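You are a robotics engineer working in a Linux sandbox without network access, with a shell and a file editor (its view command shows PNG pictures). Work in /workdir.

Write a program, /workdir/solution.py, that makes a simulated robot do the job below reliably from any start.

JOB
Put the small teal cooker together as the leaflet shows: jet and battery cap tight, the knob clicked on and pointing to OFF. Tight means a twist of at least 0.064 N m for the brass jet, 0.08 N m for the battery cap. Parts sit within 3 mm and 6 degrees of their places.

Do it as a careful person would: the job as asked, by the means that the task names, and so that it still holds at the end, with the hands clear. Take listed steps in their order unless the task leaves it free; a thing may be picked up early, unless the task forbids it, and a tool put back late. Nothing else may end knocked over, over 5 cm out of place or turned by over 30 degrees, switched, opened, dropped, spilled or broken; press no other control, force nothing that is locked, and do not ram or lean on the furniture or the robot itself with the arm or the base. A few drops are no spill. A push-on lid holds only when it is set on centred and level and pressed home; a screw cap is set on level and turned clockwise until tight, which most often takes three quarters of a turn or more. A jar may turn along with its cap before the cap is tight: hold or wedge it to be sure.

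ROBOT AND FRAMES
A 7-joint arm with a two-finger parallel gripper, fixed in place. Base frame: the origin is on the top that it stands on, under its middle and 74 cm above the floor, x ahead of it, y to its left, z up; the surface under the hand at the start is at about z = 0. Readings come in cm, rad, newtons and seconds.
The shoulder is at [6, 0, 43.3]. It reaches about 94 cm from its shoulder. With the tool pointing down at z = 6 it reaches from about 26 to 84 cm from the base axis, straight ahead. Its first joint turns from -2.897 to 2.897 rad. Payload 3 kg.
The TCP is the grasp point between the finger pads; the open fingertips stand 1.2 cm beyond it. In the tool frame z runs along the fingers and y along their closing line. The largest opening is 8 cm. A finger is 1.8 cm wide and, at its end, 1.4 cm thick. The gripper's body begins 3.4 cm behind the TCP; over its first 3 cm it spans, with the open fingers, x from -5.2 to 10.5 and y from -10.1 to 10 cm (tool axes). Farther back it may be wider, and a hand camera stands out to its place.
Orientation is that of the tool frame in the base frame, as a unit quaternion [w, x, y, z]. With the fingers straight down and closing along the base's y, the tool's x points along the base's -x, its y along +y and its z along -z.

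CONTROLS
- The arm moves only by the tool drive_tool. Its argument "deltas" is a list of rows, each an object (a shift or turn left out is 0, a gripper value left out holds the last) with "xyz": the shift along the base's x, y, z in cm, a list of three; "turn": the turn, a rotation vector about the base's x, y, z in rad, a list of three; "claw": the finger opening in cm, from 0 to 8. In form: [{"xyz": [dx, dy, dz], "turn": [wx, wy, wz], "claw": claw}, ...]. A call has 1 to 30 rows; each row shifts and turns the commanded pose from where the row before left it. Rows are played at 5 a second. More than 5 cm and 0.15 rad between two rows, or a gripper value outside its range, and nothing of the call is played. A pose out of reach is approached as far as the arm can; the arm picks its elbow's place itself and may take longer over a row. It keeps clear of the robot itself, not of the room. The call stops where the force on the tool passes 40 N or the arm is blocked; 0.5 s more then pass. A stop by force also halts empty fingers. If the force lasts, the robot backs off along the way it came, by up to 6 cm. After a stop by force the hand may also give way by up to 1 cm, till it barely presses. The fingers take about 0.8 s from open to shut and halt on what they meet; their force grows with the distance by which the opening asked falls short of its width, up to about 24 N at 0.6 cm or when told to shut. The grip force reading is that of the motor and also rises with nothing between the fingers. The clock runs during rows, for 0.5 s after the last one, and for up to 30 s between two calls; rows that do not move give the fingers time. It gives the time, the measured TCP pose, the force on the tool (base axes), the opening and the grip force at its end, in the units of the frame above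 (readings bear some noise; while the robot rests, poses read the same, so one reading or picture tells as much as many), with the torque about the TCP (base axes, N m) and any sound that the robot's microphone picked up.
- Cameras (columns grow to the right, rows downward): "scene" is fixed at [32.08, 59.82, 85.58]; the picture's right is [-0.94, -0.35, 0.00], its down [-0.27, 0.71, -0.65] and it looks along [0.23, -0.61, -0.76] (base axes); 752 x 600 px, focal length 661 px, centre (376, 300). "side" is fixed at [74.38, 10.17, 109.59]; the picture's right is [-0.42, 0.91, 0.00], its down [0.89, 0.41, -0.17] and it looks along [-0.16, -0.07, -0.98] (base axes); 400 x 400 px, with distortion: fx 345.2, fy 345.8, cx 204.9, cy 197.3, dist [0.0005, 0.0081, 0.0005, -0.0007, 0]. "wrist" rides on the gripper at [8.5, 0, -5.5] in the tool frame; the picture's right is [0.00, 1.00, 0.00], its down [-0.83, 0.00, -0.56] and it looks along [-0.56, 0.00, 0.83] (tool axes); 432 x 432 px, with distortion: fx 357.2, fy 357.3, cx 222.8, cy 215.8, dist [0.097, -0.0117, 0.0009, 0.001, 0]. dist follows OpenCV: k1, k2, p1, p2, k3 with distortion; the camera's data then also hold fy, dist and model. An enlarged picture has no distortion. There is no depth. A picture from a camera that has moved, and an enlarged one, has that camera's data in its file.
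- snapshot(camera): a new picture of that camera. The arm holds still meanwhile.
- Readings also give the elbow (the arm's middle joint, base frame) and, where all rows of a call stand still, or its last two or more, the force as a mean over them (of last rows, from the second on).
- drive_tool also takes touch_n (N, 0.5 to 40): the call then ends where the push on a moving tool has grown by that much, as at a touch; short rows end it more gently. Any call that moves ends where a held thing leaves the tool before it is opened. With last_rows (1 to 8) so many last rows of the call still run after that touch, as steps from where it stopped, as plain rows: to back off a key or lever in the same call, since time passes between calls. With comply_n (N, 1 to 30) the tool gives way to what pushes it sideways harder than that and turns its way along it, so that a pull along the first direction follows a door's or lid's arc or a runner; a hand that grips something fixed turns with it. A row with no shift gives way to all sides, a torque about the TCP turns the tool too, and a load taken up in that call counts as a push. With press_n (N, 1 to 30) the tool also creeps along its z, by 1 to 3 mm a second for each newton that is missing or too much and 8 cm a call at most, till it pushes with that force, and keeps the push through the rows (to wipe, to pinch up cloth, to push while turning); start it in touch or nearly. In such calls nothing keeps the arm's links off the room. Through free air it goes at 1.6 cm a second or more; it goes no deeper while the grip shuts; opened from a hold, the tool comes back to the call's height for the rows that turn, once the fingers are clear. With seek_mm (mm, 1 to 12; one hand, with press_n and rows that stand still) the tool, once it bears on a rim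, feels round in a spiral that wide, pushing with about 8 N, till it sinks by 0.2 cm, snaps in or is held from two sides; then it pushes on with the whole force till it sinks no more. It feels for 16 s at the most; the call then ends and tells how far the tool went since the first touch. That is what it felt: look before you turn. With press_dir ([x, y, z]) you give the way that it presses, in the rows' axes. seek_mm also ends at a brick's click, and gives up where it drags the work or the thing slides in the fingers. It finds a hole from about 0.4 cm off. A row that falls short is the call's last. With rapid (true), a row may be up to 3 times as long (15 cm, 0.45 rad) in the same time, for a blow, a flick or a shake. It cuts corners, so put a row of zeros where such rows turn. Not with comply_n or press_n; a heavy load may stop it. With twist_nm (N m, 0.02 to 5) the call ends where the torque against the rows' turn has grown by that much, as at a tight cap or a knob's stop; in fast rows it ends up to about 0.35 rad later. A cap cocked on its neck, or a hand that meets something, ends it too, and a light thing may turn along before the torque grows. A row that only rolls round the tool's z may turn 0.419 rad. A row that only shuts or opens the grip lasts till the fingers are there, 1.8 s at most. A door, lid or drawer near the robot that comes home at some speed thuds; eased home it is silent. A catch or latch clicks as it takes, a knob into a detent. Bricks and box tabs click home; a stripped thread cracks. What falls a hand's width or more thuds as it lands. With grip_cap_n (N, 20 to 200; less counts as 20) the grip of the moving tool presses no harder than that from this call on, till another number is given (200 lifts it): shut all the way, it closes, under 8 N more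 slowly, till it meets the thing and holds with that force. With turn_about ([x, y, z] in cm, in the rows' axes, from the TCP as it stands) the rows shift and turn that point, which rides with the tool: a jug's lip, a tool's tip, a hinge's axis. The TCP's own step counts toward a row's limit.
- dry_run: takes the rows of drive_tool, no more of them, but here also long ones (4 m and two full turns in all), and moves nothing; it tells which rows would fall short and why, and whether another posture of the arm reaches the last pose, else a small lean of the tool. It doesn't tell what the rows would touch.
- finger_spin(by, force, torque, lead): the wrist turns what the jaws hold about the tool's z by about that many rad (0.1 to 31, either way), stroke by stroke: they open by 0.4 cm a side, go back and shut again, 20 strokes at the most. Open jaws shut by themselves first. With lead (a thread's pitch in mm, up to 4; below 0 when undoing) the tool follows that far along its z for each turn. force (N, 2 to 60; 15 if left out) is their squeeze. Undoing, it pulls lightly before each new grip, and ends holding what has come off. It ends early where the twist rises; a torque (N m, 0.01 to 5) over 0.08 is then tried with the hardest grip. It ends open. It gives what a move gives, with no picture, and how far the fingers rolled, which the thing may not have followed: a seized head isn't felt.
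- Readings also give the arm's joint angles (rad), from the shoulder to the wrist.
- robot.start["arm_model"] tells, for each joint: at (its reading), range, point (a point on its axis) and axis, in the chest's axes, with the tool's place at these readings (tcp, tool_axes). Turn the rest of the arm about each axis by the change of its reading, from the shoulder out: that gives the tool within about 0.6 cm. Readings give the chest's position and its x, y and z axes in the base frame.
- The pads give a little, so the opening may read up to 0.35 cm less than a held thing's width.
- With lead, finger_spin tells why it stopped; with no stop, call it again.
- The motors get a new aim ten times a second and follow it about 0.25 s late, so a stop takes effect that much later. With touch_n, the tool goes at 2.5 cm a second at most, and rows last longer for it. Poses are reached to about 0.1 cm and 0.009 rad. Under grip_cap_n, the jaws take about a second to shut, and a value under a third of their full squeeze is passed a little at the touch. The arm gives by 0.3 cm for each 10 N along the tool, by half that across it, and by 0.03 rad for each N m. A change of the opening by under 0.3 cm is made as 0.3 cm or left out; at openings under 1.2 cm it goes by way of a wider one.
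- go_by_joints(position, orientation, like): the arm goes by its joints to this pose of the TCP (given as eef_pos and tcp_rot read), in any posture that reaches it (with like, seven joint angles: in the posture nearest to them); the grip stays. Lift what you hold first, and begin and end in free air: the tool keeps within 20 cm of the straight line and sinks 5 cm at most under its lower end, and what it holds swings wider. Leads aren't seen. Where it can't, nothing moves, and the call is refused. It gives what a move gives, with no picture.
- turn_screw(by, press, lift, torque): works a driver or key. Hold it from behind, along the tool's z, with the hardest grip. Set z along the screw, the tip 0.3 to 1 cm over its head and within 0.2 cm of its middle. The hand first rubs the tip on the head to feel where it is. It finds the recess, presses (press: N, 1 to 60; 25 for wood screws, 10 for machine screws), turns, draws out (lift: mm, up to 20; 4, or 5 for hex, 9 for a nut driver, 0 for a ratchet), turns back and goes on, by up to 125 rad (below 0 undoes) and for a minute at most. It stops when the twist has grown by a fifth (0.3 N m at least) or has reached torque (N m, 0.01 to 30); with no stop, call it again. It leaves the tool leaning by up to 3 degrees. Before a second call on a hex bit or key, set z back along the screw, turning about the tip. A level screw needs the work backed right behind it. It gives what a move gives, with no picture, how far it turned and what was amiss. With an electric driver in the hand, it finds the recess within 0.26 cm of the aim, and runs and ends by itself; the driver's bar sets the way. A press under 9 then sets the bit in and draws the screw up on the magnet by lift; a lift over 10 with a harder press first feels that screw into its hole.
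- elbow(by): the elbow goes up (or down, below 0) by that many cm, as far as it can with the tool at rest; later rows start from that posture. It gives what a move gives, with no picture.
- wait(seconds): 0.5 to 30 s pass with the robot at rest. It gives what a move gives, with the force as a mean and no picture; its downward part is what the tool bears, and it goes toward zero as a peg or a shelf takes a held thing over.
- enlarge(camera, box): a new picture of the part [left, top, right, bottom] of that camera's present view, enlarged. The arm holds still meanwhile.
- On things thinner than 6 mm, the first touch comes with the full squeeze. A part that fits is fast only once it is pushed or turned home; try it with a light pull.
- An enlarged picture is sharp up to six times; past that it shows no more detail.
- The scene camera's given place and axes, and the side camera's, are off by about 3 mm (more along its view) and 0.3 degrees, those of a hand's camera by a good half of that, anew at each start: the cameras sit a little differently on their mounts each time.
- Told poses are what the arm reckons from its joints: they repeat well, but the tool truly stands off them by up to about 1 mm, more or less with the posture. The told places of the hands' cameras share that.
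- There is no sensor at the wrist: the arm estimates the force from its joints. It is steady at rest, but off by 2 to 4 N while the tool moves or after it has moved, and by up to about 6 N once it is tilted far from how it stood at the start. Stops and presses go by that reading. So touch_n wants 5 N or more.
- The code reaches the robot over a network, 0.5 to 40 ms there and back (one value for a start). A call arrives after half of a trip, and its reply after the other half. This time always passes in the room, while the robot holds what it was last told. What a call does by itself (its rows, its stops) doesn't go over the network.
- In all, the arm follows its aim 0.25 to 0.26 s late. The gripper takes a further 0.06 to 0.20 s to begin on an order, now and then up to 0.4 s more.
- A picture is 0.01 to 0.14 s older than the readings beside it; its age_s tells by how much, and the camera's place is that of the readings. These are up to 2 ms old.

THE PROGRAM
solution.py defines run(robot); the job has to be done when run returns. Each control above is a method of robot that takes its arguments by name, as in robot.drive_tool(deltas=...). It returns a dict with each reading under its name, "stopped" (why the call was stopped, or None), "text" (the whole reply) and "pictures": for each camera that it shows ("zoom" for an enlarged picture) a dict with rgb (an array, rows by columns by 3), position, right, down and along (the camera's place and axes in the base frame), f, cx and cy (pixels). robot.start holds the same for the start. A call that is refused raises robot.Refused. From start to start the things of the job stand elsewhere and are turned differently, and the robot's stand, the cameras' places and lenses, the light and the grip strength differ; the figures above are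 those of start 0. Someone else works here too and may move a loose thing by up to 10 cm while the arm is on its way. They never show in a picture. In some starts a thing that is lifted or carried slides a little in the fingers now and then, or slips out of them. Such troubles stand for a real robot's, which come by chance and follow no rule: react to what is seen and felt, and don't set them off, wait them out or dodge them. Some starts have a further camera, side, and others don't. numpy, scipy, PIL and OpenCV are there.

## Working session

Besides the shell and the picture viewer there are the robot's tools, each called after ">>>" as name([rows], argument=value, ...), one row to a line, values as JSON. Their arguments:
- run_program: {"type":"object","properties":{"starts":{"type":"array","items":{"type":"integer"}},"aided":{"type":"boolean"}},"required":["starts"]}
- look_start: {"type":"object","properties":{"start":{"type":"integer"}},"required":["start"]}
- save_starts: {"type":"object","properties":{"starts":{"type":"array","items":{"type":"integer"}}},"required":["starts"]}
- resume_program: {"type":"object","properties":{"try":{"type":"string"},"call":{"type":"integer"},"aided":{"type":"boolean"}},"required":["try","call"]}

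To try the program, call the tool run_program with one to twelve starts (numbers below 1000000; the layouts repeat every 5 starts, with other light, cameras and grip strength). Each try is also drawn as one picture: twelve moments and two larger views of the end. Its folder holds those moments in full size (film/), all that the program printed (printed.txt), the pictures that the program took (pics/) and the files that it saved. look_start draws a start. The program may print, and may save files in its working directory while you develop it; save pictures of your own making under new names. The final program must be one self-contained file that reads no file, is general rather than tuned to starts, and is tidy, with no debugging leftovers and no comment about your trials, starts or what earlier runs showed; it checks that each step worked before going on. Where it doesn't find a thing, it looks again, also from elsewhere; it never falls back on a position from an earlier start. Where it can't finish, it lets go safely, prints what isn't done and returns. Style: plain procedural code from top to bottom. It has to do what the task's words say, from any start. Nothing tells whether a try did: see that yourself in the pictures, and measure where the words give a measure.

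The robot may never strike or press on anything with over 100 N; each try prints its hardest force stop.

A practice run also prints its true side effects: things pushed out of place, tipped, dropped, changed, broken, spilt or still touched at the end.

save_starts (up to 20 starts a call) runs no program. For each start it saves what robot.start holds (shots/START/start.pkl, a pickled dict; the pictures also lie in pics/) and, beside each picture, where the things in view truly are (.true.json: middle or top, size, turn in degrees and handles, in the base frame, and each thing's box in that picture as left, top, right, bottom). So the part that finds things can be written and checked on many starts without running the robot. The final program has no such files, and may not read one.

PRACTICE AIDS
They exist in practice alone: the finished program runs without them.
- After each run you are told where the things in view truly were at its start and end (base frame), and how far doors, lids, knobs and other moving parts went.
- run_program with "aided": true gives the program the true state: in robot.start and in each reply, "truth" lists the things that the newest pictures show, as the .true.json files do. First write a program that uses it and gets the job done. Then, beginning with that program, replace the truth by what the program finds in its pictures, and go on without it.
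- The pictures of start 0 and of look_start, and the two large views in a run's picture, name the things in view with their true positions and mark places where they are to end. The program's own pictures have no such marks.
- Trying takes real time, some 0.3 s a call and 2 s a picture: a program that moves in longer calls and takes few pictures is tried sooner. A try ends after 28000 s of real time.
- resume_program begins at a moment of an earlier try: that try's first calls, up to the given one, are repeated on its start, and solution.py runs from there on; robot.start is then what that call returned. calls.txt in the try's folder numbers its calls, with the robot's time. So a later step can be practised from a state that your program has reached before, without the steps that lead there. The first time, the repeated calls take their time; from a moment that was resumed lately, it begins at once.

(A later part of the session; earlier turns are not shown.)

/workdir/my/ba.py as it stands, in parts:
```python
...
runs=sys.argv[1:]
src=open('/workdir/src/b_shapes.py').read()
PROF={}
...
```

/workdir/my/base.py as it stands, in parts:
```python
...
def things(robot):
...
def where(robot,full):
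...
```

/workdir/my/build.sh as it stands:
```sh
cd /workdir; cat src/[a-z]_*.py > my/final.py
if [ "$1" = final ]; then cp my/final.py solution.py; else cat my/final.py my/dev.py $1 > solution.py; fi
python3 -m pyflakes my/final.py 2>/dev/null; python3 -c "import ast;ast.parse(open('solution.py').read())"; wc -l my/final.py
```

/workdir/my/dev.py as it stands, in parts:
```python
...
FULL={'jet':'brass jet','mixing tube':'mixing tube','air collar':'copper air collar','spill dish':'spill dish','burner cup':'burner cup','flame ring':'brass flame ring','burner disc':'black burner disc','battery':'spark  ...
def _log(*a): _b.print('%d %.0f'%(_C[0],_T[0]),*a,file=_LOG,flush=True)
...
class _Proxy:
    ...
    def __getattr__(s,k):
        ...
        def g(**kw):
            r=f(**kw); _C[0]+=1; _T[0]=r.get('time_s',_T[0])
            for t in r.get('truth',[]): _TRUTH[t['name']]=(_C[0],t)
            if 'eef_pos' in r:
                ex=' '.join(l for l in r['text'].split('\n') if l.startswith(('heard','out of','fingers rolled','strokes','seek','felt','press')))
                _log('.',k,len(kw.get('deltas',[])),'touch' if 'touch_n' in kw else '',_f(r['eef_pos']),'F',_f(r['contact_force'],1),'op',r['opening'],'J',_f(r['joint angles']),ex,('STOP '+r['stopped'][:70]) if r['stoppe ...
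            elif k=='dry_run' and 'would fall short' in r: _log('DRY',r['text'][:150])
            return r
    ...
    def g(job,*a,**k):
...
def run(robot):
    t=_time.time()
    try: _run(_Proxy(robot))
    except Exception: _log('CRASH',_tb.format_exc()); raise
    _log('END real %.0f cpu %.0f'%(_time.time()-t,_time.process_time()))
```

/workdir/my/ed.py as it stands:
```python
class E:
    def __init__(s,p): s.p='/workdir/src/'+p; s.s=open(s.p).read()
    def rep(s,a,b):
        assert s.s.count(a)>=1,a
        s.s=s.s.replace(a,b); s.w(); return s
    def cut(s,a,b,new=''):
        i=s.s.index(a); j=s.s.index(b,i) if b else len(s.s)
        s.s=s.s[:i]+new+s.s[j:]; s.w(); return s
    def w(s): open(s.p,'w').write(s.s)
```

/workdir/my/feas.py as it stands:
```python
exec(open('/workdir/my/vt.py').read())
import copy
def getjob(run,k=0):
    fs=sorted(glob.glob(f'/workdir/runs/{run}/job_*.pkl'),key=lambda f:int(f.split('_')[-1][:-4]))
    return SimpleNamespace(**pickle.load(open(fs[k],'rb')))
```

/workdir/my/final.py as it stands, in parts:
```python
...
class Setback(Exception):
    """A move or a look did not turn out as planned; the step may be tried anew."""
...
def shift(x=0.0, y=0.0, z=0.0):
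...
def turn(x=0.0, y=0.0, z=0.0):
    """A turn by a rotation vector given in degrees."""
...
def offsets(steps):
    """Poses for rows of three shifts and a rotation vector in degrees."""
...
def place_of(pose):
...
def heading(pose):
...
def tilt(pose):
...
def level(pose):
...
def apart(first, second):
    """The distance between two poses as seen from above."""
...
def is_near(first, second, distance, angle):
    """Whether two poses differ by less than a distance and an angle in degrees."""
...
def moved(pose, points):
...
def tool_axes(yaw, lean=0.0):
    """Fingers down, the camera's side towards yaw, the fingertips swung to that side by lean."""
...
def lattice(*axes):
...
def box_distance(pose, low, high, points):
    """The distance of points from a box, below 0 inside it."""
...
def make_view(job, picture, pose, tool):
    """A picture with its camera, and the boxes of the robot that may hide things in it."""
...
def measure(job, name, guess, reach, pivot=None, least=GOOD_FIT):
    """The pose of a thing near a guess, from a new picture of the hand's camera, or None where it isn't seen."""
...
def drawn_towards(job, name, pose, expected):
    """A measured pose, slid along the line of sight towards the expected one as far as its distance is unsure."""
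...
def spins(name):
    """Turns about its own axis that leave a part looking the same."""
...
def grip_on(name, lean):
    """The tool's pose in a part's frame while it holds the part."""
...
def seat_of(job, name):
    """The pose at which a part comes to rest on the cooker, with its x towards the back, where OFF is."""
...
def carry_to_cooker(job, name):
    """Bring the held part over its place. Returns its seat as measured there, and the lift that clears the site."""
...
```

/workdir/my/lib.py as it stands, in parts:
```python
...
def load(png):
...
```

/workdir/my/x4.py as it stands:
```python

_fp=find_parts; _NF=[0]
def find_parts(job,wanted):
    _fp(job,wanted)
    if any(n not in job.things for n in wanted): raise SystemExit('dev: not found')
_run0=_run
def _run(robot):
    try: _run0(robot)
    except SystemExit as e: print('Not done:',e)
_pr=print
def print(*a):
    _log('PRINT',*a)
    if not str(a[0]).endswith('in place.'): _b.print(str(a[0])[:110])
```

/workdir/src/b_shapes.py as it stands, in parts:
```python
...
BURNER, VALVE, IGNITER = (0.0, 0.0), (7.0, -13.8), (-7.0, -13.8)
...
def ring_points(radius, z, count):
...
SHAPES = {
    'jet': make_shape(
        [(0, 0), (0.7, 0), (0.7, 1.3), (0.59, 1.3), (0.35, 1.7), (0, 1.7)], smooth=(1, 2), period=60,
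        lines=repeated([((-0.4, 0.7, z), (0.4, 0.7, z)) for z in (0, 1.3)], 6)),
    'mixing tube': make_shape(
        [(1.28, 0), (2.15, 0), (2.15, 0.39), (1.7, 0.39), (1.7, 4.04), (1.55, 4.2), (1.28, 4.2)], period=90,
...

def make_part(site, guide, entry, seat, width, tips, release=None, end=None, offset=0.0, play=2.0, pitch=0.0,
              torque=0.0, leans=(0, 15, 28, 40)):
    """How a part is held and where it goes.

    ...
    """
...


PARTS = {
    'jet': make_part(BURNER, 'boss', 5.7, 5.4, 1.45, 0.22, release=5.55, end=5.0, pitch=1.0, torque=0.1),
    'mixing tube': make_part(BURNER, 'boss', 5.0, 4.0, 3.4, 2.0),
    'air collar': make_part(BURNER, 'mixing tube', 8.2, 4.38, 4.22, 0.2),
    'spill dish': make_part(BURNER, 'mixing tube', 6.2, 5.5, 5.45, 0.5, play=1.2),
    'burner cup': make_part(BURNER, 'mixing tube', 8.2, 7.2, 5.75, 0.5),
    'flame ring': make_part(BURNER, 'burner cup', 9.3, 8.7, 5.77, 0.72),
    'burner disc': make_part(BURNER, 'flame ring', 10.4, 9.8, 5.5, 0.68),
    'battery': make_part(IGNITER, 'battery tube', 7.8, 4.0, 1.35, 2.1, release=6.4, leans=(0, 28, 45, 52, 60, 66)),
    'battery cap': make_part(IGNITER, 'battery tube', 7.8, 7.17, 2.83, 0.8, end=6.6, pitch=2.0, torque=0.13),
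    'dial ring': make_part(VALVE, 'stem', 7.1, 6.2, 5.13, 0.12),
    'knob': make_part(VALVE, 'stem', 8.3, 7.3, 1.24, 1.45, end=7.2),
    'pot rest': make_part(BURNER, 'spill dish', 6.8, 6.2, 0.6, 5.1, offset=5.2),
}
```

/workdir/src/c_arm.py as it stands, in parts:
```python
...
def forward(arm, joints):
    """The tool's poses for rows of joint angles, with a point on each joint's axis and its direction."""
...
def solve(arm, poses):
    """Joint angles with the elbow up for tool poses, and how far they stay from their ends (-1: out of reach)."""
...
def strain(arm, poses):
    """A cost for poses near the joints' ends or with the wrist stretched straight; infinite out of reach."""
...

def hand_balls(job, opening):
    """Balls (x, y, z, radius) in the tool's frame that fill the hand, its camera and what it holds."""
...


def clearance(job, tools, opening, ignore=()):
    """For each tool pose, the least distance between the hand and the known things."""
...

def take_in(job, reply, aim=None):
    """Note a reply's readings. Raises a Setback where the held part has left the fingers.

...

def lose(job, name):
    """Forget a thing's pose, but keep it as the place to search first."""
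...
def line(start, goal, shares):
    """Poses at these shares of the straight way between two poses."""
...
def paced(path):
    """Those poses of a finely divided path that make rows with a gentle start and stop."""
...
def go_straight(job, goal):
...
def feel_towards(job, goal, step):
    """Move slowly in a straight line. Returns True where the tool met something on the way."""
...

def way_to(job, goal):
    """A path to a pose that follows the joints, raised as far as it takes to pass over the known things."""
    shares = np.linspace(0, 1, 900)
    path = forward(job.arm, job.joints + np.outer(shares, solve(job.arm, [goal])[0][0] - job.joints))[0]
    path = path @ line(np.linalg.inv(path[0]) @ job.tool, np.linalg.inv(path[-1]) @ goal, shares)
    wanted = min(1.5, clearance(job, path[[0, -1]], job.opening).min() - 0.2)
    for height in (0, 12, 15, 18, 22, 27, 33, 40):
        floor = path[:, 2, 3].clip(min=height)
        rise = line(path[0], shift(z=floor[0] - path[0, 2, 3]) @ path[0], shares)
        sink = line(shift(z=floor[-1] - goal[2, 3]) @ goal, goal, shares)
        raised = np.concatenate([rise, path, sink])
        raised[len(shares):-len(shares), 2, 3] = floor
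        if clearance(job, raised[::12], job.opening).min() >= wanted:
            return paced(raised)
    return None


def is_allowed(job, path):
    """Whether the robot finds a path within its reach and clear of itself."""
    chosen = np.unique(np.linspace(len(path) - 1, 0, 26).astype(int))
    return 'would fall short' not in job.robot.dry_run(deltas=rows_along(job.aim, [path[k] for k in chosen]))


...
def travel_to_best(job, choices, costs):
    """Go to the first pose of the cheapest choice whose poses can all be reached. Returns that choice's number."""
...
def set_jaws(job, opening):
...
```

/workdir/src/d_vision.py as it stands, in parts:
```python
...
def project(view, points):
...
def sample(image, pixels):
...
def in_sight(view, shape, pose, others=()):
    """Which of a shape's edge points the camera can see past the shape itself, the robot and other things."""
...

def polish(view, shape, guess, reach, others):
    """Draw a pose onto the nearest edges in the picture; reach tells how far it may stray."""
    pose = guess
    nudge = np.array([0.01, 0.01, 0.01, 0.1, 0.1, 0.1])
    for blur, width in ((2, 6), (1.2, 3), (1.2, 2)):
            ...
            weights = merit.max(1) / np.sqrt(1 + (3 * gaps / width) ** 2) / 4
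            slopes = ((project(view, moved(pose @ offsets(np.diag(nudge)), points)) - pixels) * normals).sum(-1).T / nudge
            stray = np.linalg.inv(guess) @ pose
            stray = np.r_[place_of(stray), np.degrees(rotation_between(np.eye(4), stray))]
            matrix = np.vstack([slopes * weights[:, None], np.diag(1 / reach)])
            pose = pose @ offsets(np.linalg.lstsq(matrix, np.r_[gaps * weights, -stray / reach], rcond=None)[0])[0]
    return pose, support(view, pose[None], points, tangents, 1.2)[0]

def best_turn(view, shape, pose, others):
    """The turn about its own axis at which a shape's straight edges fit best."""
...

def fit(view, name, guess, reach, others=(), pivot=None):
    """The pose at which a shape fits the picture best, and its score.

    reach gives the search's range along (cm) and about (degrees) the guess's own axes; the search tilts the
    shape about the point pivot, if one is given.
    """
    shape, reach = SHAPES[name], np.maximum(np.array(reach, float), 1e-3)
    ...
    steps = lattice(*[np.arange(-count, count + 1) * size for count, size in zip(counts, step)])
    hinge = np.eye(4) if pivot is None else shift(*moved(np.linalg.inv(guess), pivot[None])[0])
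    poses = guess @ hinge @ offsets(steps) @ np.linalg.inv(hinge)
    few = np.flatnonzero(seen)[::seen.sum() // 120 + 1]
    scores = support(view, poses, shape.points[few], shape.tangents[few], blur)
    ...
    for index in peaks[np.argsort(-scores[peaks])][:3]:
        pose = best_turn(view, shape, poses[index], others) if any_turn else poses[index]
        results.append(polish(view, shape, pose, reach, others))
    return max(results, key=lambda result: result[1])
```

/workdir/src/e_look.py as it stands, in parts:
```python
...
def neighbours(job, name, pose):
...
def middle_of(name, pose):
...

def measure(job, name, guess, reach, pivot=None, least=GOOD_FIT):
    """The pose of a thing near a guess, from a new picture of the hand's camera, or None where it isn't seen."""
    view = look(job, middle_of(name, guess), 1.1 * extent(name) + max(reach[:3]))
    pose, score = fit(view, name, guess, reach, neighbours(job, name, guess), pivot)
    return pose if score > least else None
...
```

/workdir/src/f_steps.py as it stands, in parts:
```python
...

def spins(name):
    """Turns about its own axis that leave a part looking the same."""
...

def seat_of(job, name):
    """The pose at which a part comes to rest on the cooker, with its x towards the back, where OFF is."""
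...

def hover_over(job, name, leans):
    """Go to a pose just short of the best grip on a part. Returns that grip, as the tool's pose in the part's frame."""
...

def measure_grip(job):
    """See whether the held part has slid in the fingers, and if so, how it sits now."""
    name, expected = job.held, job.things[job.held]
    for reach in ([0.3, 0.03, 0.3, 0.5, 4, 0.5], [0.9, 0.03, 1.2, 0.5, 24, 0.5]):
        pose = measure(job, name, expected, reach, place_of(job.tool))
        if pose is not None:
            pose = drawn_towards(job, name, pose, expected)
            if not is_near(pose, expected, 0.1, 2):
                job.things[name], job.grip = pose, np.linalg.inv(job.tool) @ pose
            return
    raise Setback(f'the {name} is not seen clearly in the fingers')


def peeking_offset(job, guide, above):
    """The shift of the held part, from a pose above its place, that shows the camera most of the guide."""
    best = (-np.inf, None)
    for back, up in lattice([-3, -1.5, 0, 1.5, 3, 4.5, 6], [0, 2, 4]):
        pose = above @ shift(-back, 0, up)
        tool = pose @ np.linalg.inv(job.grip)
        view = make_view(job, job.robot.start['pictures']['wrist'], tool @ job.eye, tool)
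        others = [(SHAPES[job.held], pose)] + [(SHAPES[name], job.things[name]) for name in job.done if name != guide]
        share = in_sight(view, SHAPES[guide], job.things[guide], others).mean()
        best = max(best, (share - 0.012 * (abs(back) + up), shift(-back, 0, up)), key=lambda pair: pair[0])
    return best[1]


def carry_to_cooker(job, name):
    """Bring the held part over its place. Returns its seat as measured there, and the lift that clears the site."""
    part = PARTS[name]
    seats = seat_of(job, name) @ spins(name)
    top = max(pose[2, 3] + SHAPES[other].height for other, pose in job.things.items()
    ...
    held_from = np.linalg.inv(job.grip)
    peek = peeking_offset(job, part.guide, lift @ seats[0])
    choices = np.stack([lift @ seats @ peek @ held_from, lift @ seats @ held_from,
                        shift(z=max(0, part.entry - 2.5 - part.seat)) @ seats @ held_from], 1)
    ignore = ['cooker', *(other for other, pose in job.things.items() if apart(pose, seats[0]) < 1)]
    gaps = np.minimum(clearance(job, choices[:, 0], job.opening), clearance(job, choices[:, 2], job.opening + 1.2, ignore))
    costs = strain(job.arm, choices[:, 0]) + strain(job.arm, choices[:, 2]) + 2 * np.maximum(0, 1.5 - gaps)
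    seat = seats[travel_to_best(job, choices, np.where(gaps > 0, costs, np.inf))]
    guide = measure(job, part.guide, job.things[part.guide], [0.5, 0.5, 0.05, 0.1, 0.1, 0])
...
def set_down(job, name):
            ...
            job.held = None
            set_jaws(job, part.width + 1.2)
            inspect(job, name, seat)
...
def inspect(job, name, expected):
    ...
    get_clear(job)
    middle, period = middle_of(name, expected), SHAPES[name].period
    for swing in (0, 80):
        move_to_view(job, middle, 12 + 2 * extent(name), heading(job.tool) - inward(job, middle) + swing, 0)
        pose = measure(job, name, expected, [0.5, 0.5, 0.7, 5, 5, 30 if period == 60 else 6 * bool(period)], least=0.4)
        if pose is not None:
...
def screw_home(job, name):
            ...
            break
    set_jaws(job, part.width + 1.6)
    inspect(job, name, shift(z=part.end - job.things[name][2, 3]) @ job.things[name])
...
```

```bash
cd /workdir/my; cat > feas2.py <<'EOF'
exec(open('/workdir/my/feas.py').read())
from multiprocessing import Pool
def best(job,name,leans,play,raises=(0,),twists=(0,)):
    flips=[turn(),turn(z=180)] if name=='knob' else [turn()]
    sp=spins(name) if name!='mixing tube' else spins('air collar')
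    opts=[(s@turn(z=t),shift(z=r)@f@grip_on(name,l)) for s in sp for f in flips for l in leans for r in raises for t in twists]
    tools=np.array([job.things[name]@s@g for s,g in opts]); lifted=shift(z=1.5)@tools
    ch=np.stack([lifted@shift(z=-5.5),tools,lifted],1); op=min(8,PARTS[name].width+play)
    gaps=np.min([clearance(job,ch[:,k],op,[name]) for k in range(3)],0)
    ok=np.isfinite(strain(job.arm,tools)+strain(job.arm,ch[:,0]))
    return np.where(ok,gaps,-9).max()
def trial(a):
    run,name,seed=a; rng=np.random.default_rng(seed); job=getjob(run); C=job.things['cooker']
    for n in PARTS:
        if n==name: break
        job.things[n]=seat_of(job,n)
    p0=job.things[name]; R=SHAPES[name].radius
    for k in range(300):
        d=rng.uniform(5,10) if seed else 0; an=rng.uniform(0,7); p=shift(d*np.cos(an),d*np.sin(an))@p0; u,v=place_of(np.linalg.inv(C)@p)[:2]
        if not seed: break
        if not(15.5+R<abs(u)<41.5-R and -20+R<v<13-R): continue
        if any(apart(p,q)<R+SHAPES[n].radius+0.5 for n,q in job.things.items() if n in PARTS and n!=name): continue
        break
    else: return None
    job.things[name]=p; P=PARTS[name]
    g1=best(job,name,P.leans,P.play)
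    g2=g1 if g1>0.3 else best(job,name,(0,15,28,40,50,60),0.9,(0,0.45) if name=='jet' else (0,),(0,-12,12) if name=='jet' else (0,))
    return run,name,round(u),round(v),round(g1,1),round(g2,1),seed
if __name__=='__main__':
    A=[(r,n,s) for r in ('024_start10','024_start1','024_start2','024_start3','024_start4') for n in PARTS for s in range(9)]
    with Pool(4) as p: R=[r for r in p.map(trial,A) if r]
    for n in PARTS:
        rs=[r for r in R if r[1]==n]
        print(n,len(rs),'home',[r[4] for r in rs if not r[6]],'bad1',sum(r[4]<.1 for r in rs),'bad2',[(r[0][-1],*r[2:6]) for r in rs if r[5]<.1])
EOF
nproc; time OMP_NUM_THREADS=1 python3 feas2.py | sed 's/np.float64//g'
```

```text
2
jet 45 home [(1.5), (1.7), (1.8), (2.9), (1.7)] bad1 5 bad2 []
mixing tube 43 home [(2.7), (2.6), (2.6), (2.6), (2.6)] bad1 0 bad2 []
air collar 45 home [(2.1), (2.2), (2.1), (2.3), (2.2)] bad1 0 bad2 []
spill dish 45 home [(4.4), (2.6), (4.3), (4.4), (3.0)] bad1 0 bad2 []
burner cup 45 home [(4.4), (3.6), (4.4), (4.3), (4.3)] bad1 0 bad2 []
flame ring 45 home [(6.3), (5.2), (5.4), (4.7), (5.2)] bad1 0 bad2 []
burner disc 45 home [(13.1), (12.8), (12.9), (12.0), (12.7)] bad1 0 bad2 []
battery 45 home [(0.4), (0.5), (0.3), (0.3), (0.5)] bad1 0 bad2 []
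battery cap 45 home [(3.0), (5.9), (2.8), (3.2), (7.1)] bad1 1 bad2 []
dial ring 45 home [(3.1), (1.7), (3.0), (3.1), (1.8)] bad1 7 bad2 [('0', -38, -17, (-9.0), (-9.0)), ('1', -38, -8, (-0.1), (-0.1)), ('1', -34, -10, (-0.3), (-0.2)), ('3', -39, -16, (-9.0), (-9.0)), ('3', -38, -17, (-9.0), (-9.0)), ('4', -38, -7, (-0.1), (-0.1)), ('4', -34, -9, (-0.4), (-0.3))]
knob 45 home [(3.1), (3.1), (3.1), (3.1), (3.1)] bad1 5 bad2 [('0', -36, -14, (-9.0), (-9.0)), ('1', -18, -14, (-0.0), (-0.0)), ('2', -36, -15, (-9.0), (-9.0)), ('3', -39, -10, (-9.0), (-9.0)), ('4', -18, -14, (-0.0), (-0.0))]
pot rest 45 home [(7.3), (11.2), (8.7), (8.2), (9.5)] bad1 0 bad2 []
real	0m30.048s
user	0m57.568s
sys	0m0.731s
```

```bash
cd /workdir/my; cat > e.py <<'EOF'
from ed import E
b=E('b_shapes.py')
b.cut("def make_part","PARTS = {",'''PLAY = 1.2


def make_part(site, guide, entry, seat, width, tips, release=None, end=None, offset=0.0, has_flats=False, pitch=0.0,
              torque=0.0, leans=(0, 15, 28, 40, 48)):
    """How a part is held and where it goes.

    guide is the thing that it is centred on. Its underside meets that thing at the height entry, may be let go
    below release, comes to rest at seat, and lies at end once it is screwed or pressed home. The jaws hold it
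    over width, offset from its middle, with the fingertips at one of the heights tips above its underside.
    """
    return SimpleNamespace(site=site, guide=guide, entry=entry, seat=seat, release=release or seat + 0.3,
                           end=end or seat, width=width, tips=tips, offset=offset, has_flats=has_flats, pitch=pitch,
                           torque=torque, leans=leans)


''')
b.cut("PARTS = {",None,'''PARTS = {
    'jet': make_part(BURNER, 'boss', 5.7, 5.4, 1.45, (0.22, 0.68), release=5.55, end=5.0, has_flats=True, pitch=1.0,
                     torque=0.1),
    'mixing tube': make_part(BURNER, 'boss', 5.0, 4.0, 3.4, (2.0, 2.8)),
    'air collar': make_part(BURNER, 'mixing tube', 8.2, 4.38, 4.22, (0.2, 0.65)),
    'spill dish': make_part(BURNER, 'mixing tube', 6.2, 5.5, 5.45, (0.5,)),
    'burner cup': make_part(BURNER, 'mixing tube', 8.2, 7.2, 5.75, (0.5,)),
    'flame ring': make_part(BURNER, 'burner cup', 9.3, 8.7, 5.77, (0.72,)),
    'burner disc': make_part(BURNER, 'flame ring', 10.4, 9.8, 5.5, (0.68,)),
    'battery': make_part(IGNITER, 'battery tube', 7.8, 4.0, 1.35, (2.1,), release=6.4, leans=(0, 28, 45, 52, 60, 66)),
    'battery cap': make_part(IGNITER, 'battery tube', 7.8, 7.17, 2.83, (0.8, 1.5), end=6.6, pitch=2.0, torque=0.13),
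    'dial ring': make_part(VALVE, 'stem', 7.1, 6.2, 5.13, (0.12,)),
    'knob': make_part(VALVE, 'stem', 8.3, 7.3, 4.2, (0.2,), end=7.2),
    'pot rest': make_part(BURNER, 'spill dish', 6.8, 6.2, 0.6, (5.1,), offset=5.2, has_flats=True),
}


''')
c=E('c_arm.py')
c.cut("def way_to","def is_allowed",'''def way_to(job, goal):
    """A path to a pose that follows the joints, raised as far as it takes to pass over the known things."""
    shares = np.linspace(0, 1, 900)
    path = forward(job.arm, job.joints + np.outer(shares, solve(job.arm, [goal])[0][0] - job.joints))[0]
    path = path @ line(np.linalg.inv(path[0]) @ job.tool, np.linalg.inv(path[-1]) @ goal, shares)
    at_ends = clearance(job, path[[0, -1]], job.opening).min() - 0.2
    best = (min(0.3, at_ends), None)
    for height in (0, 12, 15, 18, 22, 27, 33, 40):
        floor = path[:, 2, 3].clip(min=height)
        rise = line(path[0], shift(z=floor[0] - path[0, 2, 3]) @ path[0], shares)
        sink = line(shift(z=floor[-1] - goal[2, 3]) @ goal, goal, shares)
        raised = np.concatenate([rise, path, sink])
        raised[len(shares):-len(shares), 2, 3] = floor
        gap = clearance(job, raised[::12], job.opening).min()
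        if gap >= min(1.5, at_ends):
            return paced(raised)
        if gap > best[0] + 0.05:
            best = (gap, paced(raised))
    return best[1]


''')
d=E('d_vision.py')
d.rep('''def fit(view, name''','''def turn_by_windows(view, pose):
    """The mixing tube's pose, turned so that its four windows fall on the dark stretches of its wall."""
    wall = ring_points(1.7, 1.7, 360)
    rays = moved(np.linalg.inv(pose), place_of(view.pose)[None]) - wall
    facing = np.flatnonzero((rays * wall)[:, :2].sum(1) > 0.12 * np.linalg.norm(rays, axis=1))
    if len(facing) < 60:
        return pose
    shades = np.log(sample(view.rgb, project(view, moved(pose, wall[facing]))).sum(1) + 10.0)
    angles = np.arange(-45, 45)
    is_window = np.abs((facing - angles[:, None] + 45) % 90 - 45) < 19.5
    return pose @ turn(z=angles[np.argmin(is_window @ (shades - shades.mean()))])


def fit(view, name''')
d.rep('''        pose = best_turn(view, shape, poses[index], others) if any_turn else poses[index]
''','''        pose = poses[index]
        if any_turn:
            pose = turn_by_windows(view, pose) if name == 'mixing tube' else best_turn(view, shape, pose, others)
''')
f=E('f_steps.py')
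f.cut("def spins","def seat_of",'''def spins(period):
    """Turns about the z axis in steps of a period, or in small steps where any turn will do."""
    return np.array([turn(z=angle) for angle in np.arange(0, 360, period or 10)])


def twist_reach(name):
    """How far a part's turn about its axis is searched when it is looked at again, in degrees."""
    return {0: 0, 60: 30, 90: 45, 360: 12}[SHAPES[name].period]


def grip_on(name, lean, tips):
    """The tool's pose in a part's frame while it holds the part."""
    corner = 1.2 * np.cos(np.radians(lean)) + 0.9 * np.sin(np.radians(lean))
    return shift(PARTS[name].offset, 0, tips + corner) @ tool_axes(0, lean)


''')
f.cut("def hover_over","def measure_grip",'''def things_under(job, pose):
    """The things that a pose lies on or in."""
    names = [name for name, place in job.things.items() if apart(place, pose) < 1]
    return names + [name for name, box in job.boxes.items() if name in ('cooker', 'holder')
                    and box_distance(*box, place_of(pose)[None])[0] < 0.1]


def hover_over(job, name, leans):
    """Go to a pose just short of the best grip on a part. Returns the tool's pose for that grip."""
    part, period = PARTS[name], SHAPES[name].period
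    options = [(spin @ grip_on(name, lean, tips), 0.03 * lean + 3 * (tips - part.tips[0]))
               for spin in spins(period * part.has_flats) for lean in leans for tips in part.tips]
    grips, costs = map(np.array, zip(*options))
    tools = job.things[name] @ grips
    lifted = shift(z=1.5) @ tools
    choices = np.stack([lifted @ shift(z=-5.5), tools, lifted], 1)
    gaps = np.min([clearance(job, choices[:, k], job.opening, things_under(job, job.things[name])) for k in range(3)], 0)
    costs += strain(job.arm, tools) + strain(job.arm, choices[:, 0]) + 2 * np.maximum(0, 1.5 - gaps)
    if period == 360:
        costs += strain(job.arm, seat_of(job, name) @ grips)
    return tools[travel_to_best(job, choices, np.where(gaps > 0, costs, np.inf))]


def get_clear(job):
    """Lift the hand off its work: straight up, or along its fingers where that gives it more room."""
    below = [pose[2, 3] + SHAPES[name].height for name, pose in job.things.items()
             if name not in ('cooker', job.held) and apart(pose, job.tool) < SHAPES[name].radius + 3]
    lowest = job.things[job.held][2, 3] if job.held else job.tool[2, 3] - 1.5
    raised = shift(z=np.clip(max(below + [4]) + 1.5 - lowest, 0, 12)) @ job.tool
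    lifted = shift(z=1.5) @ job.tool
    up, back = (clearance(job, line(lifted, goal, [0.3, 0.6, 1]), job.opening).min()
                for goal in (raised, lifted @ shift(z=-5.5)))
    if box_distance(*job.boxes['plate'], place_of(job.tool)[None])[0] < (15 if up < min(back, 1.5) else 6):
        go_straight(job, lifted)
        go_straight(job, lifted @ shift(z=-5.5))
    else:
        go_straight(job, raised)


def reach_for(job, name, leans):
    """Bring the open jaws round a part, and make sure that it lies between them."""
    set_jaws(job, PARTS[name].width + PLAY)
    goal = hover_over(job, name, leans)
    for reach in (0.8, 0.5, 0.4, 0.4):
        before = job.things[name]
        pose = measure(job, name, before, [reach, reach, 0.005, 0.1, 0.1, twist_reach(name)])
        if pose is None:
            break
        job.things[name] = level(pose)
        change = level(pose) @ np.linalg.inv(before) if PARTS[name].has_flats else shift(*place_of(pose - before))
        goal = change @ goal
        if is_near(job.tool, goal, 0.2, 5):
            return
        if not is_near(job.tool, goal, 4, 180):
            go_straight(job, goal @ shift(z=-3.5))
        feel_towards(job, goal, 0.4)
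    get_clear(job)
    lose(job, name)
    raise Setback(f'the {name} is not where it was seen')


def pick_up(job, name):
    reach_for(job, name, PARTS[name].leans)
    set_jaws(job, 0)
    if abs(job.opening - PARTS[name].width) > 0.25:
        set_jaws(job, PARTS[name].width + PLAY)
        get_clear(job)
        lose(job, name)
        raise Setback(f'the jaws did not close on the {name} as they should')
    job.held, job.taken_at = name, job.tool
    job.grip = np.linalg.inv(job.tool) @ job.things[name]
    job.grip[1, 3] = 0
    if name == 'battery':
        job.boxes.setdefault('holder', (job.things[name], (-1.2, -1.2, 0), (1.2, 1.2, 1.2)))
    get_clear(job)


''')
f.cut("def measure_grip","def carry_to_cooker",'''def measure_grip(job):
    """See where the held part sits along the jaws' line, whether it has slid in the fingers, and how far."""
    name, expected = job.held, job.things[job.held]
    twist = 0.5 if PARTS[name].has_flats else min(twist_reach(name), 4)
    for reach in ([0.3, 0.15, 0.3, 0.5, 4, twist], [0.9, 0.07, 1.2, 0.5, 24, min(twist, 1)]):
        axes = shift(*place_of(expected)) @ turn(z=heading(job.tool) - heading(expected))
        pose = measure(job, name, expected, reach, job.tool)
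        if pose is not None:
            grip = np.linalg.inv(job.tool) @ drawn_towards(job, name, pose, expected)
            job.grip = shift(y=grip[1, 3] - job.grip[1, 3]) @ job.grip
            if not is_near(grip, job.grip, 0.1, 2):
                job.grip = grip
            job.things[name] = job.tool @ job.grip
            return
    raise Setback(f'the {name} is not seen clearly in the fingers')


def peeking_offset(job, guide, above):
    """The shift of the tool, from a pose above the site, that shows the camera most of the guide."""
    best = (-np.inf, None)
    for back, up in lattice([-3, -1.5, 0, 1.5, 3, 4.5, 6], [0, 2, 4]):
        tool = shift(*level(above)[:3, :3] @ [-back, 0, up]) @ above
        view = make_view(job, job.robot.start['pictures']['wrist'], tool @ job.eye, tool)
        others = [(SHAPES[name], job.things[name]) for name in job.done if name != guide]
        share = in_sight(view, SHAPES[guide], job.things[guide], [*others, (SHAPES[job.held], tool @ job.grip)]).mean()
        best = max(best, (share - 0.012 * (abs(back) + up), np.linalg.inv(above) @ tool), key=lambda pair: pair[0])
    return best[1]


''')
EOF
python3 e.py
```

```text
(no output)
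```

```bash
cd /workdir/my; cat > e.py <<'EOF'
from ed import E
d=E('d_vision.py')
d.rep('''def polish(view, shape, guess, reach, others):
    """Draw a pose onto the nearest edges in the picture; reach tells how far it may stray."""
    pose = guess
''','''def polish(view, shape, guess, reach, others, frame):
    """Draw a pose onto the nearest edges in the picture; reach tells how far it may stray along a frame's axes."""
    pose = guess
    axes = np.linalg.inv(guess) @ shift(*place_of(guess - frame)) @ frame
''')
d.rep('''            slopes = ((project(view, moved(pose @ offsets(np.diag(nudge)), points)) - pixels) * normals).sum(-1).T / nudge
            stray = np.linalg.inv(guess) @ pose
''','''            nudged = pose @ axes @ offsets(np.diag(nudge)) @ axes.T
            slopes = ((project(view, moved(nudged, points)) - pixels) * normals).sum(-1).T / nudge
            stray = np.linalg.inv(guess @ axes) @ pose @ axes
''')
d.rep('''            pose = pose @ offsets(np.linalg.lstsq(matrix, np.r_[gaps * weights, -stray / reach], rcond=None)[0])[0]
''','''            step = np.linalg.lstsq(matrix, np.r_[gaps * weights, -stray / reach], rcond=None)[0]
            pose = pose @ axes @ offsets(step)[0] @ axes.T
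''')
d.rep('''def fit(view, name, guess, reach, others=(), pivot=None):''','''def fit(view, name, guess, reach, others=(), frame=None):''')
d.rep('''    reach gives the search's range along (cm) and about (degrees) the guess's own axes; the search tilts the
    shape about the point pivot, if one is given.
''','''    reach gives the search's range along (cm) and about (degrees) the axes of a frame, else of the guess itself.
''')
d.rep('''    hinge = np.eye(4) if pivot is None else shift(*moved(np.linalg.inv(guess), pivot[None])[0])
    poses = guess @ hinge @ offsets(steps) @ np.linalg.inv(hinge)
''','''    frame = guess if frame is None else frame
    poses = frame @ offsets(steps) @ np.linalg.inv(frame) @ guess
''')
d.rep("polish(view, shape, pose, reach, others))","polish(view, shape, pose, reach, others, frame))")
l=E('e_look.py')
l.rep("def measure(job, name, guess, reach, pivot=None,","def measure(job, name, guess, reach, frame=None,")
l.rep("neighbours(job, name, guess), pivot)","neighbours(job, name, guess), frame)")
f=E('f_steps.py')
f.rep('''        axes = shift(*place_of(expected)) @ turn(z=heading(job.tool) - heading(expected))
        pose = measure(job, name, expected, reach, job.tool)
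''','''        pose = measure(job, name, expected, reach, level(job.tool))
''')
f.rep("seats = seat_of(job, name) @ spins(name)","seats = seat_of(job, name) @ spins(0 if name == 'jet' else SHAPES[name].period)")
f.rep('''    peek = peeking_offset(job, part.guide, lift @ seats[0])
    choices = np.stack([lift @ seats @ peek @ held_from,''','''    peek = peeking_offset(job, part.guide, lift @ seats[0] @ held_from)
    choices = np.stack([lift @ seats @ held_from @ peek,''')
f.rep('''    ignore = ['cooker', *(other for other, pose in job.things.items() if apart(pose, seats[0]) < 1)]
    gaps = np.minimum(clearance(job, choices[:, 0], job.opening), clearance(job, choices[:, 2], job.opening + 1.2, ignore))
''','''    gaps = np.minimum(clearance(job, choices[:, 0], job.opening),
                      clearance(job, choices[:, 2], job.opening + PLAY, things_under(job, seats[0])))
''')
f.rep("part.width + 1.2)","part.width + PLAY)").rep("width + 1.2)","width + PLAY)").rep("part.width + 1.6)","part.width + PLAY)")
f.rep("[0.5, 0.5, 0.7, 5, 5, 30 if period == 60 else 6 * bool(period)], least=0.4)","[0.5, 0.5, 0.7, 5, 5, twist_reach(name)], least=0.4)")
f.rep("    middle, period = middle_of(name, expected), SHAPES[name].period\n","    middle = middle_of(name, expected)\n")
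EOF
python3 e.py; cat tf.py | head -40; grep -n "pivot" ../src/*.py
```

```text
exec(open('/workdir/my/vt.py').read())
B=pickle.load(open('my/ba.pkl','rb')); rng=np.random.default_rng(0); R={}; t=time.time()
for run,n,name,cam,pose in B:
    v=getview(run,n); v.pose=cam
    yaw=[heading(f[6]) for f in fits(run) if f[0]==n and f[2]==name][0]
    for zr in (.1,.6):
        g=pose@shift(*rng.uniform(-.5,.5,2),rng.uniform(-1,1)*zr*.7)@turn(z=yaw+rng.uniform(-5,5))
        p,s=fit(v,name,g,[.8,.8,zr,.1,.1,10*bool(SHAPES[name].period)]); d=p[:3,3]-pose[:3,3]
        R.setdefault((name,zr),[]).append([np.hypot(*d[:2]),d[2],s])
for name in SHAPES:
    if (name,.1) in R:
        a,b=np.array(R[name,.1]),np.array(R[name,.6])
        print('%-13s n %d | xy med %.2f max %.2f smin %.2f | free z: xy med %.2f max %.2f dz mean %.2f sd %.2f max %.2f'%(name,len(a),np.median(a[:,0]),a[:,0].max(),a[:,2].min(),np.median(b[:,0]),b[:,0].max(),b[:,1].mean(),b[:,1].std(),abs(b[:,1]).max()))
print(time.time()-t)
```

```bash
cd /workdir/my; cat > e.py <<'EOF'
from ed import E
c=E('c_arm.py')
c.cut("def hand_balls","def take_in",'''BODY_BALLS = np.vstack([
    lattice([-1.4, 0, 1.4], np.arange(-6, 7), [-4.2], [0.8]), lattice([-0.8, 0.8], np.linspace(-9.4, 9.4, 20), [-4.3], [0.8]),
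    lattice([-1.5, 1.5], np.arange(-6, 7, 2), [-6.2], [1.7]), lattice([0], [-8.2, 8.2], [-6.2], [2.1]),
    lattice([0], np.linspace(-7.2, 7.2, 7), [-8.2], [3.2]), lattice([-4.4, -3], [-1, 1], [-5.2, -7, -8.5], [1]),
    lattice([0], [0], [-14, -19, -24], [5.5]), [(8.8, 0, -7, 2.3), (5, 0, -8.5, 1.2)]])


def hand_balls(job, opening):
    """Balls (x, y, z, radius) in the tool's frame that fill the hand's body, its fingers and what they hold."""
    sides = np.array([-1, 1])
    balls = [BODY_BALLS, lattice([0], sides * (opening / 2 + 0.7), [0.4, -0.8], [0.9]),
             lattice([0], sides * (opening / 2 + 1.4), [-2.4], [1.3])]
    if job.held:
        shape = SHAPES[job.held]
        rims = np.vstack([ring_points(shape.radius, z, 24) for z in (0, shape.shoulder)])
        balls.append(np.pad(moved(job.grip, rims), ((0, 0), (0, 1))))
    return np.vstack(balls)


def shape_distance(shape, pose, points):
    """The distance of points from a thing, taken as a plain ring with its boxes."""
    local = moved(np.linalg.inv(pose), points)
    radii = np.hypot(local[..., 0], local[..., 1])
    outside = np.maximum(radii - shape.radius, shape.bore - radii)
    above = np.maximum(local[..., 2] - shape.shoulder, -local[..., 2])
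    ring = np.hypot(outside.clip(min=0), above.clip(min=0)) + np.maximum(outside, above).clip(max=0)
    return np.min([ring, *(box_distance(np.eye(4), *box, local) for box in shape.boxes)], 0)


def clearance(job, tools, opening, work=()):
    """For each tool pose, the least distance between the hand and the known things.

    The fingers and what they hold may come near the things that are named as the work.
    """
    balls = hand_balls(job, opening)
    centres = moved(np.asarray(tools), balls[:, :3])
    gaps = {name: shape_distance(SHAPES[name], pose, centres) for name, pose in job.things.items()
            if name not in (job.held, 'cooker', 'boss')}
    gaps.update({name: box_distance(*box, centres) for name, box in job.boxes.items()})
    for name in set(work) & set(gaps):
        gaps[name][..., len(BODY_BALLS):] = np.inf
    return (np.min(list(gaps.values()), 0) - balls[:, 3]).min(-1)


''')
b=E('b_shapes.py')
b.rep("3.4, (2.0, 2.8)),","3.4, (2.0, 2.8), leans=(0, 15, 28)),").rep("4.22, (0.2, 0.65)),","4.22, (0.2, 0.65), leans=(0, 15, 28, 35)),")
b.rep("leans=(0, 15, 28, 40, 48)):","leans=(0, 15, 28, 40)):").rep("5.13, (0.12,)),","5.13, (0.12,), leans=(0, 15, 28, 40, 48)),").rep("(0.2,), end=7.2),","(0.2,), end=7.2, leans=(0, 15, 28, 40, 48)),")
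EOF
python3 e.py; cat > feas2.py <<'EOF'
exec(open('/workdir/my/feas.py').read())
from multiprocessing import Pool
class Got(Exception): pass
def travel_to_best(job,choices,costs):
    for n in np.argsort(costs)[:16]:
        if np.isfinite(costs[n]) and way_to(job,choices[n][0]) is not None: raise Got(choices[n],costs[n])
    raise Got(None,np.inf)
def trial(a):
    run,name,seed=a; rng=np.random.default_rng(seed); job=getjob(run); C=job.things['cooker']
    job.robot=SimpleNamespace(start=pickle.load(open('/workdir/shots/0/start.pkl','rb')))
    for n in PARTS:
        if n==name: break
        job.things[n]=seat_of(job,n); job.done.append(n)
    p0=job.things[name]; R=SHAPES[name].radius
    for k in range(300):
        d=rng.uniform(5,10) if seed else 0; an=rng.uniform(0,7); p=shift(d*np.cos(an),d*np.sin(an))@p0; u,v=place_of(np.linalg.inv(C)@p)[:2]
        if not seed: break
        if not(15.5+R<abs(u)<41.5-R and -20+R<v<13-R): continue
        if any(apart(p,q)<R+SHAPES[n].radius+0.5 for n,q in job.things.items() if n in PARTS and n!=name): continue
        break
    else: return None
    job.things[name]=p; P=PARTS[name]; job.opening=P.width+PLAY
    try: hover_over(job,name,P.leans)
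    except Got as g: ch,c1=g.args
    c2=np.inf; lean=0
    if ch is not None:
        lean=180-tilt(ch[1]); job.held=name; job.grip=np.linalg.inv(ch[1])@p; job.tool=ch[0]; job.joints=solve(job.arm,[job.tool])[0][0]; job.opening=P.width
        try: carry_to_cooker(job,name)
        except Got as g: c2=g.args[1]
    return run,name,round(u),round(v),round(c1,1),round(c2,1),seed,round(lean)
if __name__=='__main__':
    A=[(r,n,s) for r in ('024_start10','024_start1','024_start2','024_start3','024_start4') for n in PARTS for s in range(int(sys.argv[1])*(3 if n=='jet' else 1))]
    with Pool(2) as p: R=[r for r in p.map(trial,A) if r]
    for n in PARTS:
        rs=[r for r in R if r[1]==n]
        print(n,len(rs),'home',[(r[4],r[5],r[7]) for r in rs if not r[6]],'bad',[(r[0][-1],*r[2:6],r[7]) for r in rs if r[5]>99])
EOF
time OMP_NUM_THREADS=1 python3 feas2.py 8 | sed 's/np.float64//g; s/(\([0-9.inf]*\))/\1/g'
```

```text
jet 120 home [(0.9, 2.1, 0), (0.6, 0.0, 15), (0.5, 2.3, 0), (0.4, 2.2, 0), (0.6, 2.0, 0)] bad [('1', -24, -12, inf, inf, 0)]
mixing tube 38 home [(0.9, 0.0, 15), (1.0, 0.0, 15), (1.0, 0.0, 15), (1.1, 0.1, 28), (1.0, 0.0, 15)] bad []
air collar 40 home [(0.8, 0.0, 28), (0.9, 0.0, 28), (0.8, 0.0, 28), (0.8, 0.0, 28), (0.8, 0.0, 28)] bad []
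spill dish 40 home [(1.4, 0.0, 28), (1.5, 0.0, 28), (1.4, 0.0, 28), (1.5, 0.0, 28), (1.4, 0.0, 28)] bad []
burner cup 40 home [(0.8, 1.2, 28), (0.8, 1.2, 28), (0.8, 1.2, 28), (0.8, 1.2, 28), (0.9, 1.2, 28)] bad []
flame ring 40 home [(0.5, 1.2, 15), (0.7, 1.1, 15), (0.5, 1.2, 15), (0.6, 1.2, 15), (0.6, 1.2, 15)] bad []
burner disc 40 home [(0.7, 1.1, 15), (0.8, 1.1, 28), (0.7, 1.1, 15), (0.6, 1.1, 15), (0.8, 1.1, 28)] bad []
battery 40 home [(4.1, 0.1, 52), (4.9, 0.0, 45), (4.3, 0.2, 60), (4.3, 0.1, 52), (4.1, 0.1, 52)] bad []
battery cap 40 home [(1.2, 1.1, 40), (1.2, 1.1, 40), (1.3, 1.1, 40), (1.2, 1.1, 40), (1.2, 1.1, 40)] bad [('2', 36, 10, inf, inf, 0)]
dial ring 40 home [(1.2, 1.2, 15), (2.4, 1.2, 28), (1.2, 1.2, 15), (1.7, 1.2, 15), (2.0, 1.2, 28)] bad [('0', -38, -17, inf, inf, 0), ('1', -38, -8, inf, inf, 0), ('1', -34, -10, inf, inf, 0), ('3', -39, -16, inf, inf, 0), ('3', -38, -17, inf, inf, 0), ('4', -38, -7, inf, inf, 0), ('4', -34, -9, inf, inf, 0)]
knob 40 home [(0.7, 1.3, 15), (0.8, 1.4, 15), (0.7, 1.3, 15), (0.7, 1.3, 15), (0.8, 1.3, 15)] bad []
pot rest 40 home [(0.1, 0.8, 0), (0.0, 0.7, 0), (0.1, 0.9, 0), (0.1, 0.9, 0), (0.0, 0.8, 0)] bad []
real	3m22.448s
user	6m26.382s
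sys	0m8.078s
```

```bash
cd /workdir; python3 - <<'EOF'
s=open('my/dev.py').read()
s=s.replace("""    _log('END real""","""    if 'brass jet' in _TRUTH and 'small teal cooker' in _TRUTH:
        o=np.array(_TRUTH['brass jet'][1]['centre']); y=_TRUTH['small teal cooker'][1]['yaw']
        _log('FINAL yaw',y,' '.join('%s(%.1f,%.1f,z%.1f,t%d,y%d)'%(n.split()[-1][:4],*(np.array(t['centre'][:2])-o[:2]),t['centre'][2],t['tilt'],t['yaw']) for n in PARTS for t in [_TRUTH.get(FULL[n],(0,None))[1]] if t))
    _log('END real""")
s=s.replace("""_log('.',k,len(kw.get('deltas',[])),'touch' if 'touch_n' in kw else ''""","""_log('.',k,len(kw.get('deltas',[])),'touch' if 'touch_n' in kw else 'SEEK' if 'seek_mm' in kw else ''""")
open('my/dev.py','w').write(s)
EOF
cat > my/sl.sh <<'EOF'
# slides: in-hand errors against truth, setbacks
for d in $(ls -d /workdir/runs/$1*); do echo "== $(basename $d) $(grep END $d/log.txt) seeks $(grep -c SEEK $d/log.txt)"; grep -E "${2:-PRINT (Setback|Not|One)|CRASH|Error|passed its|HELD|FINAL}" $d/log.txt | cut -c1-${C:-400}; done
EOF
sh my/build.sh my/x4.py
```

```text
1206 my/final.py
```

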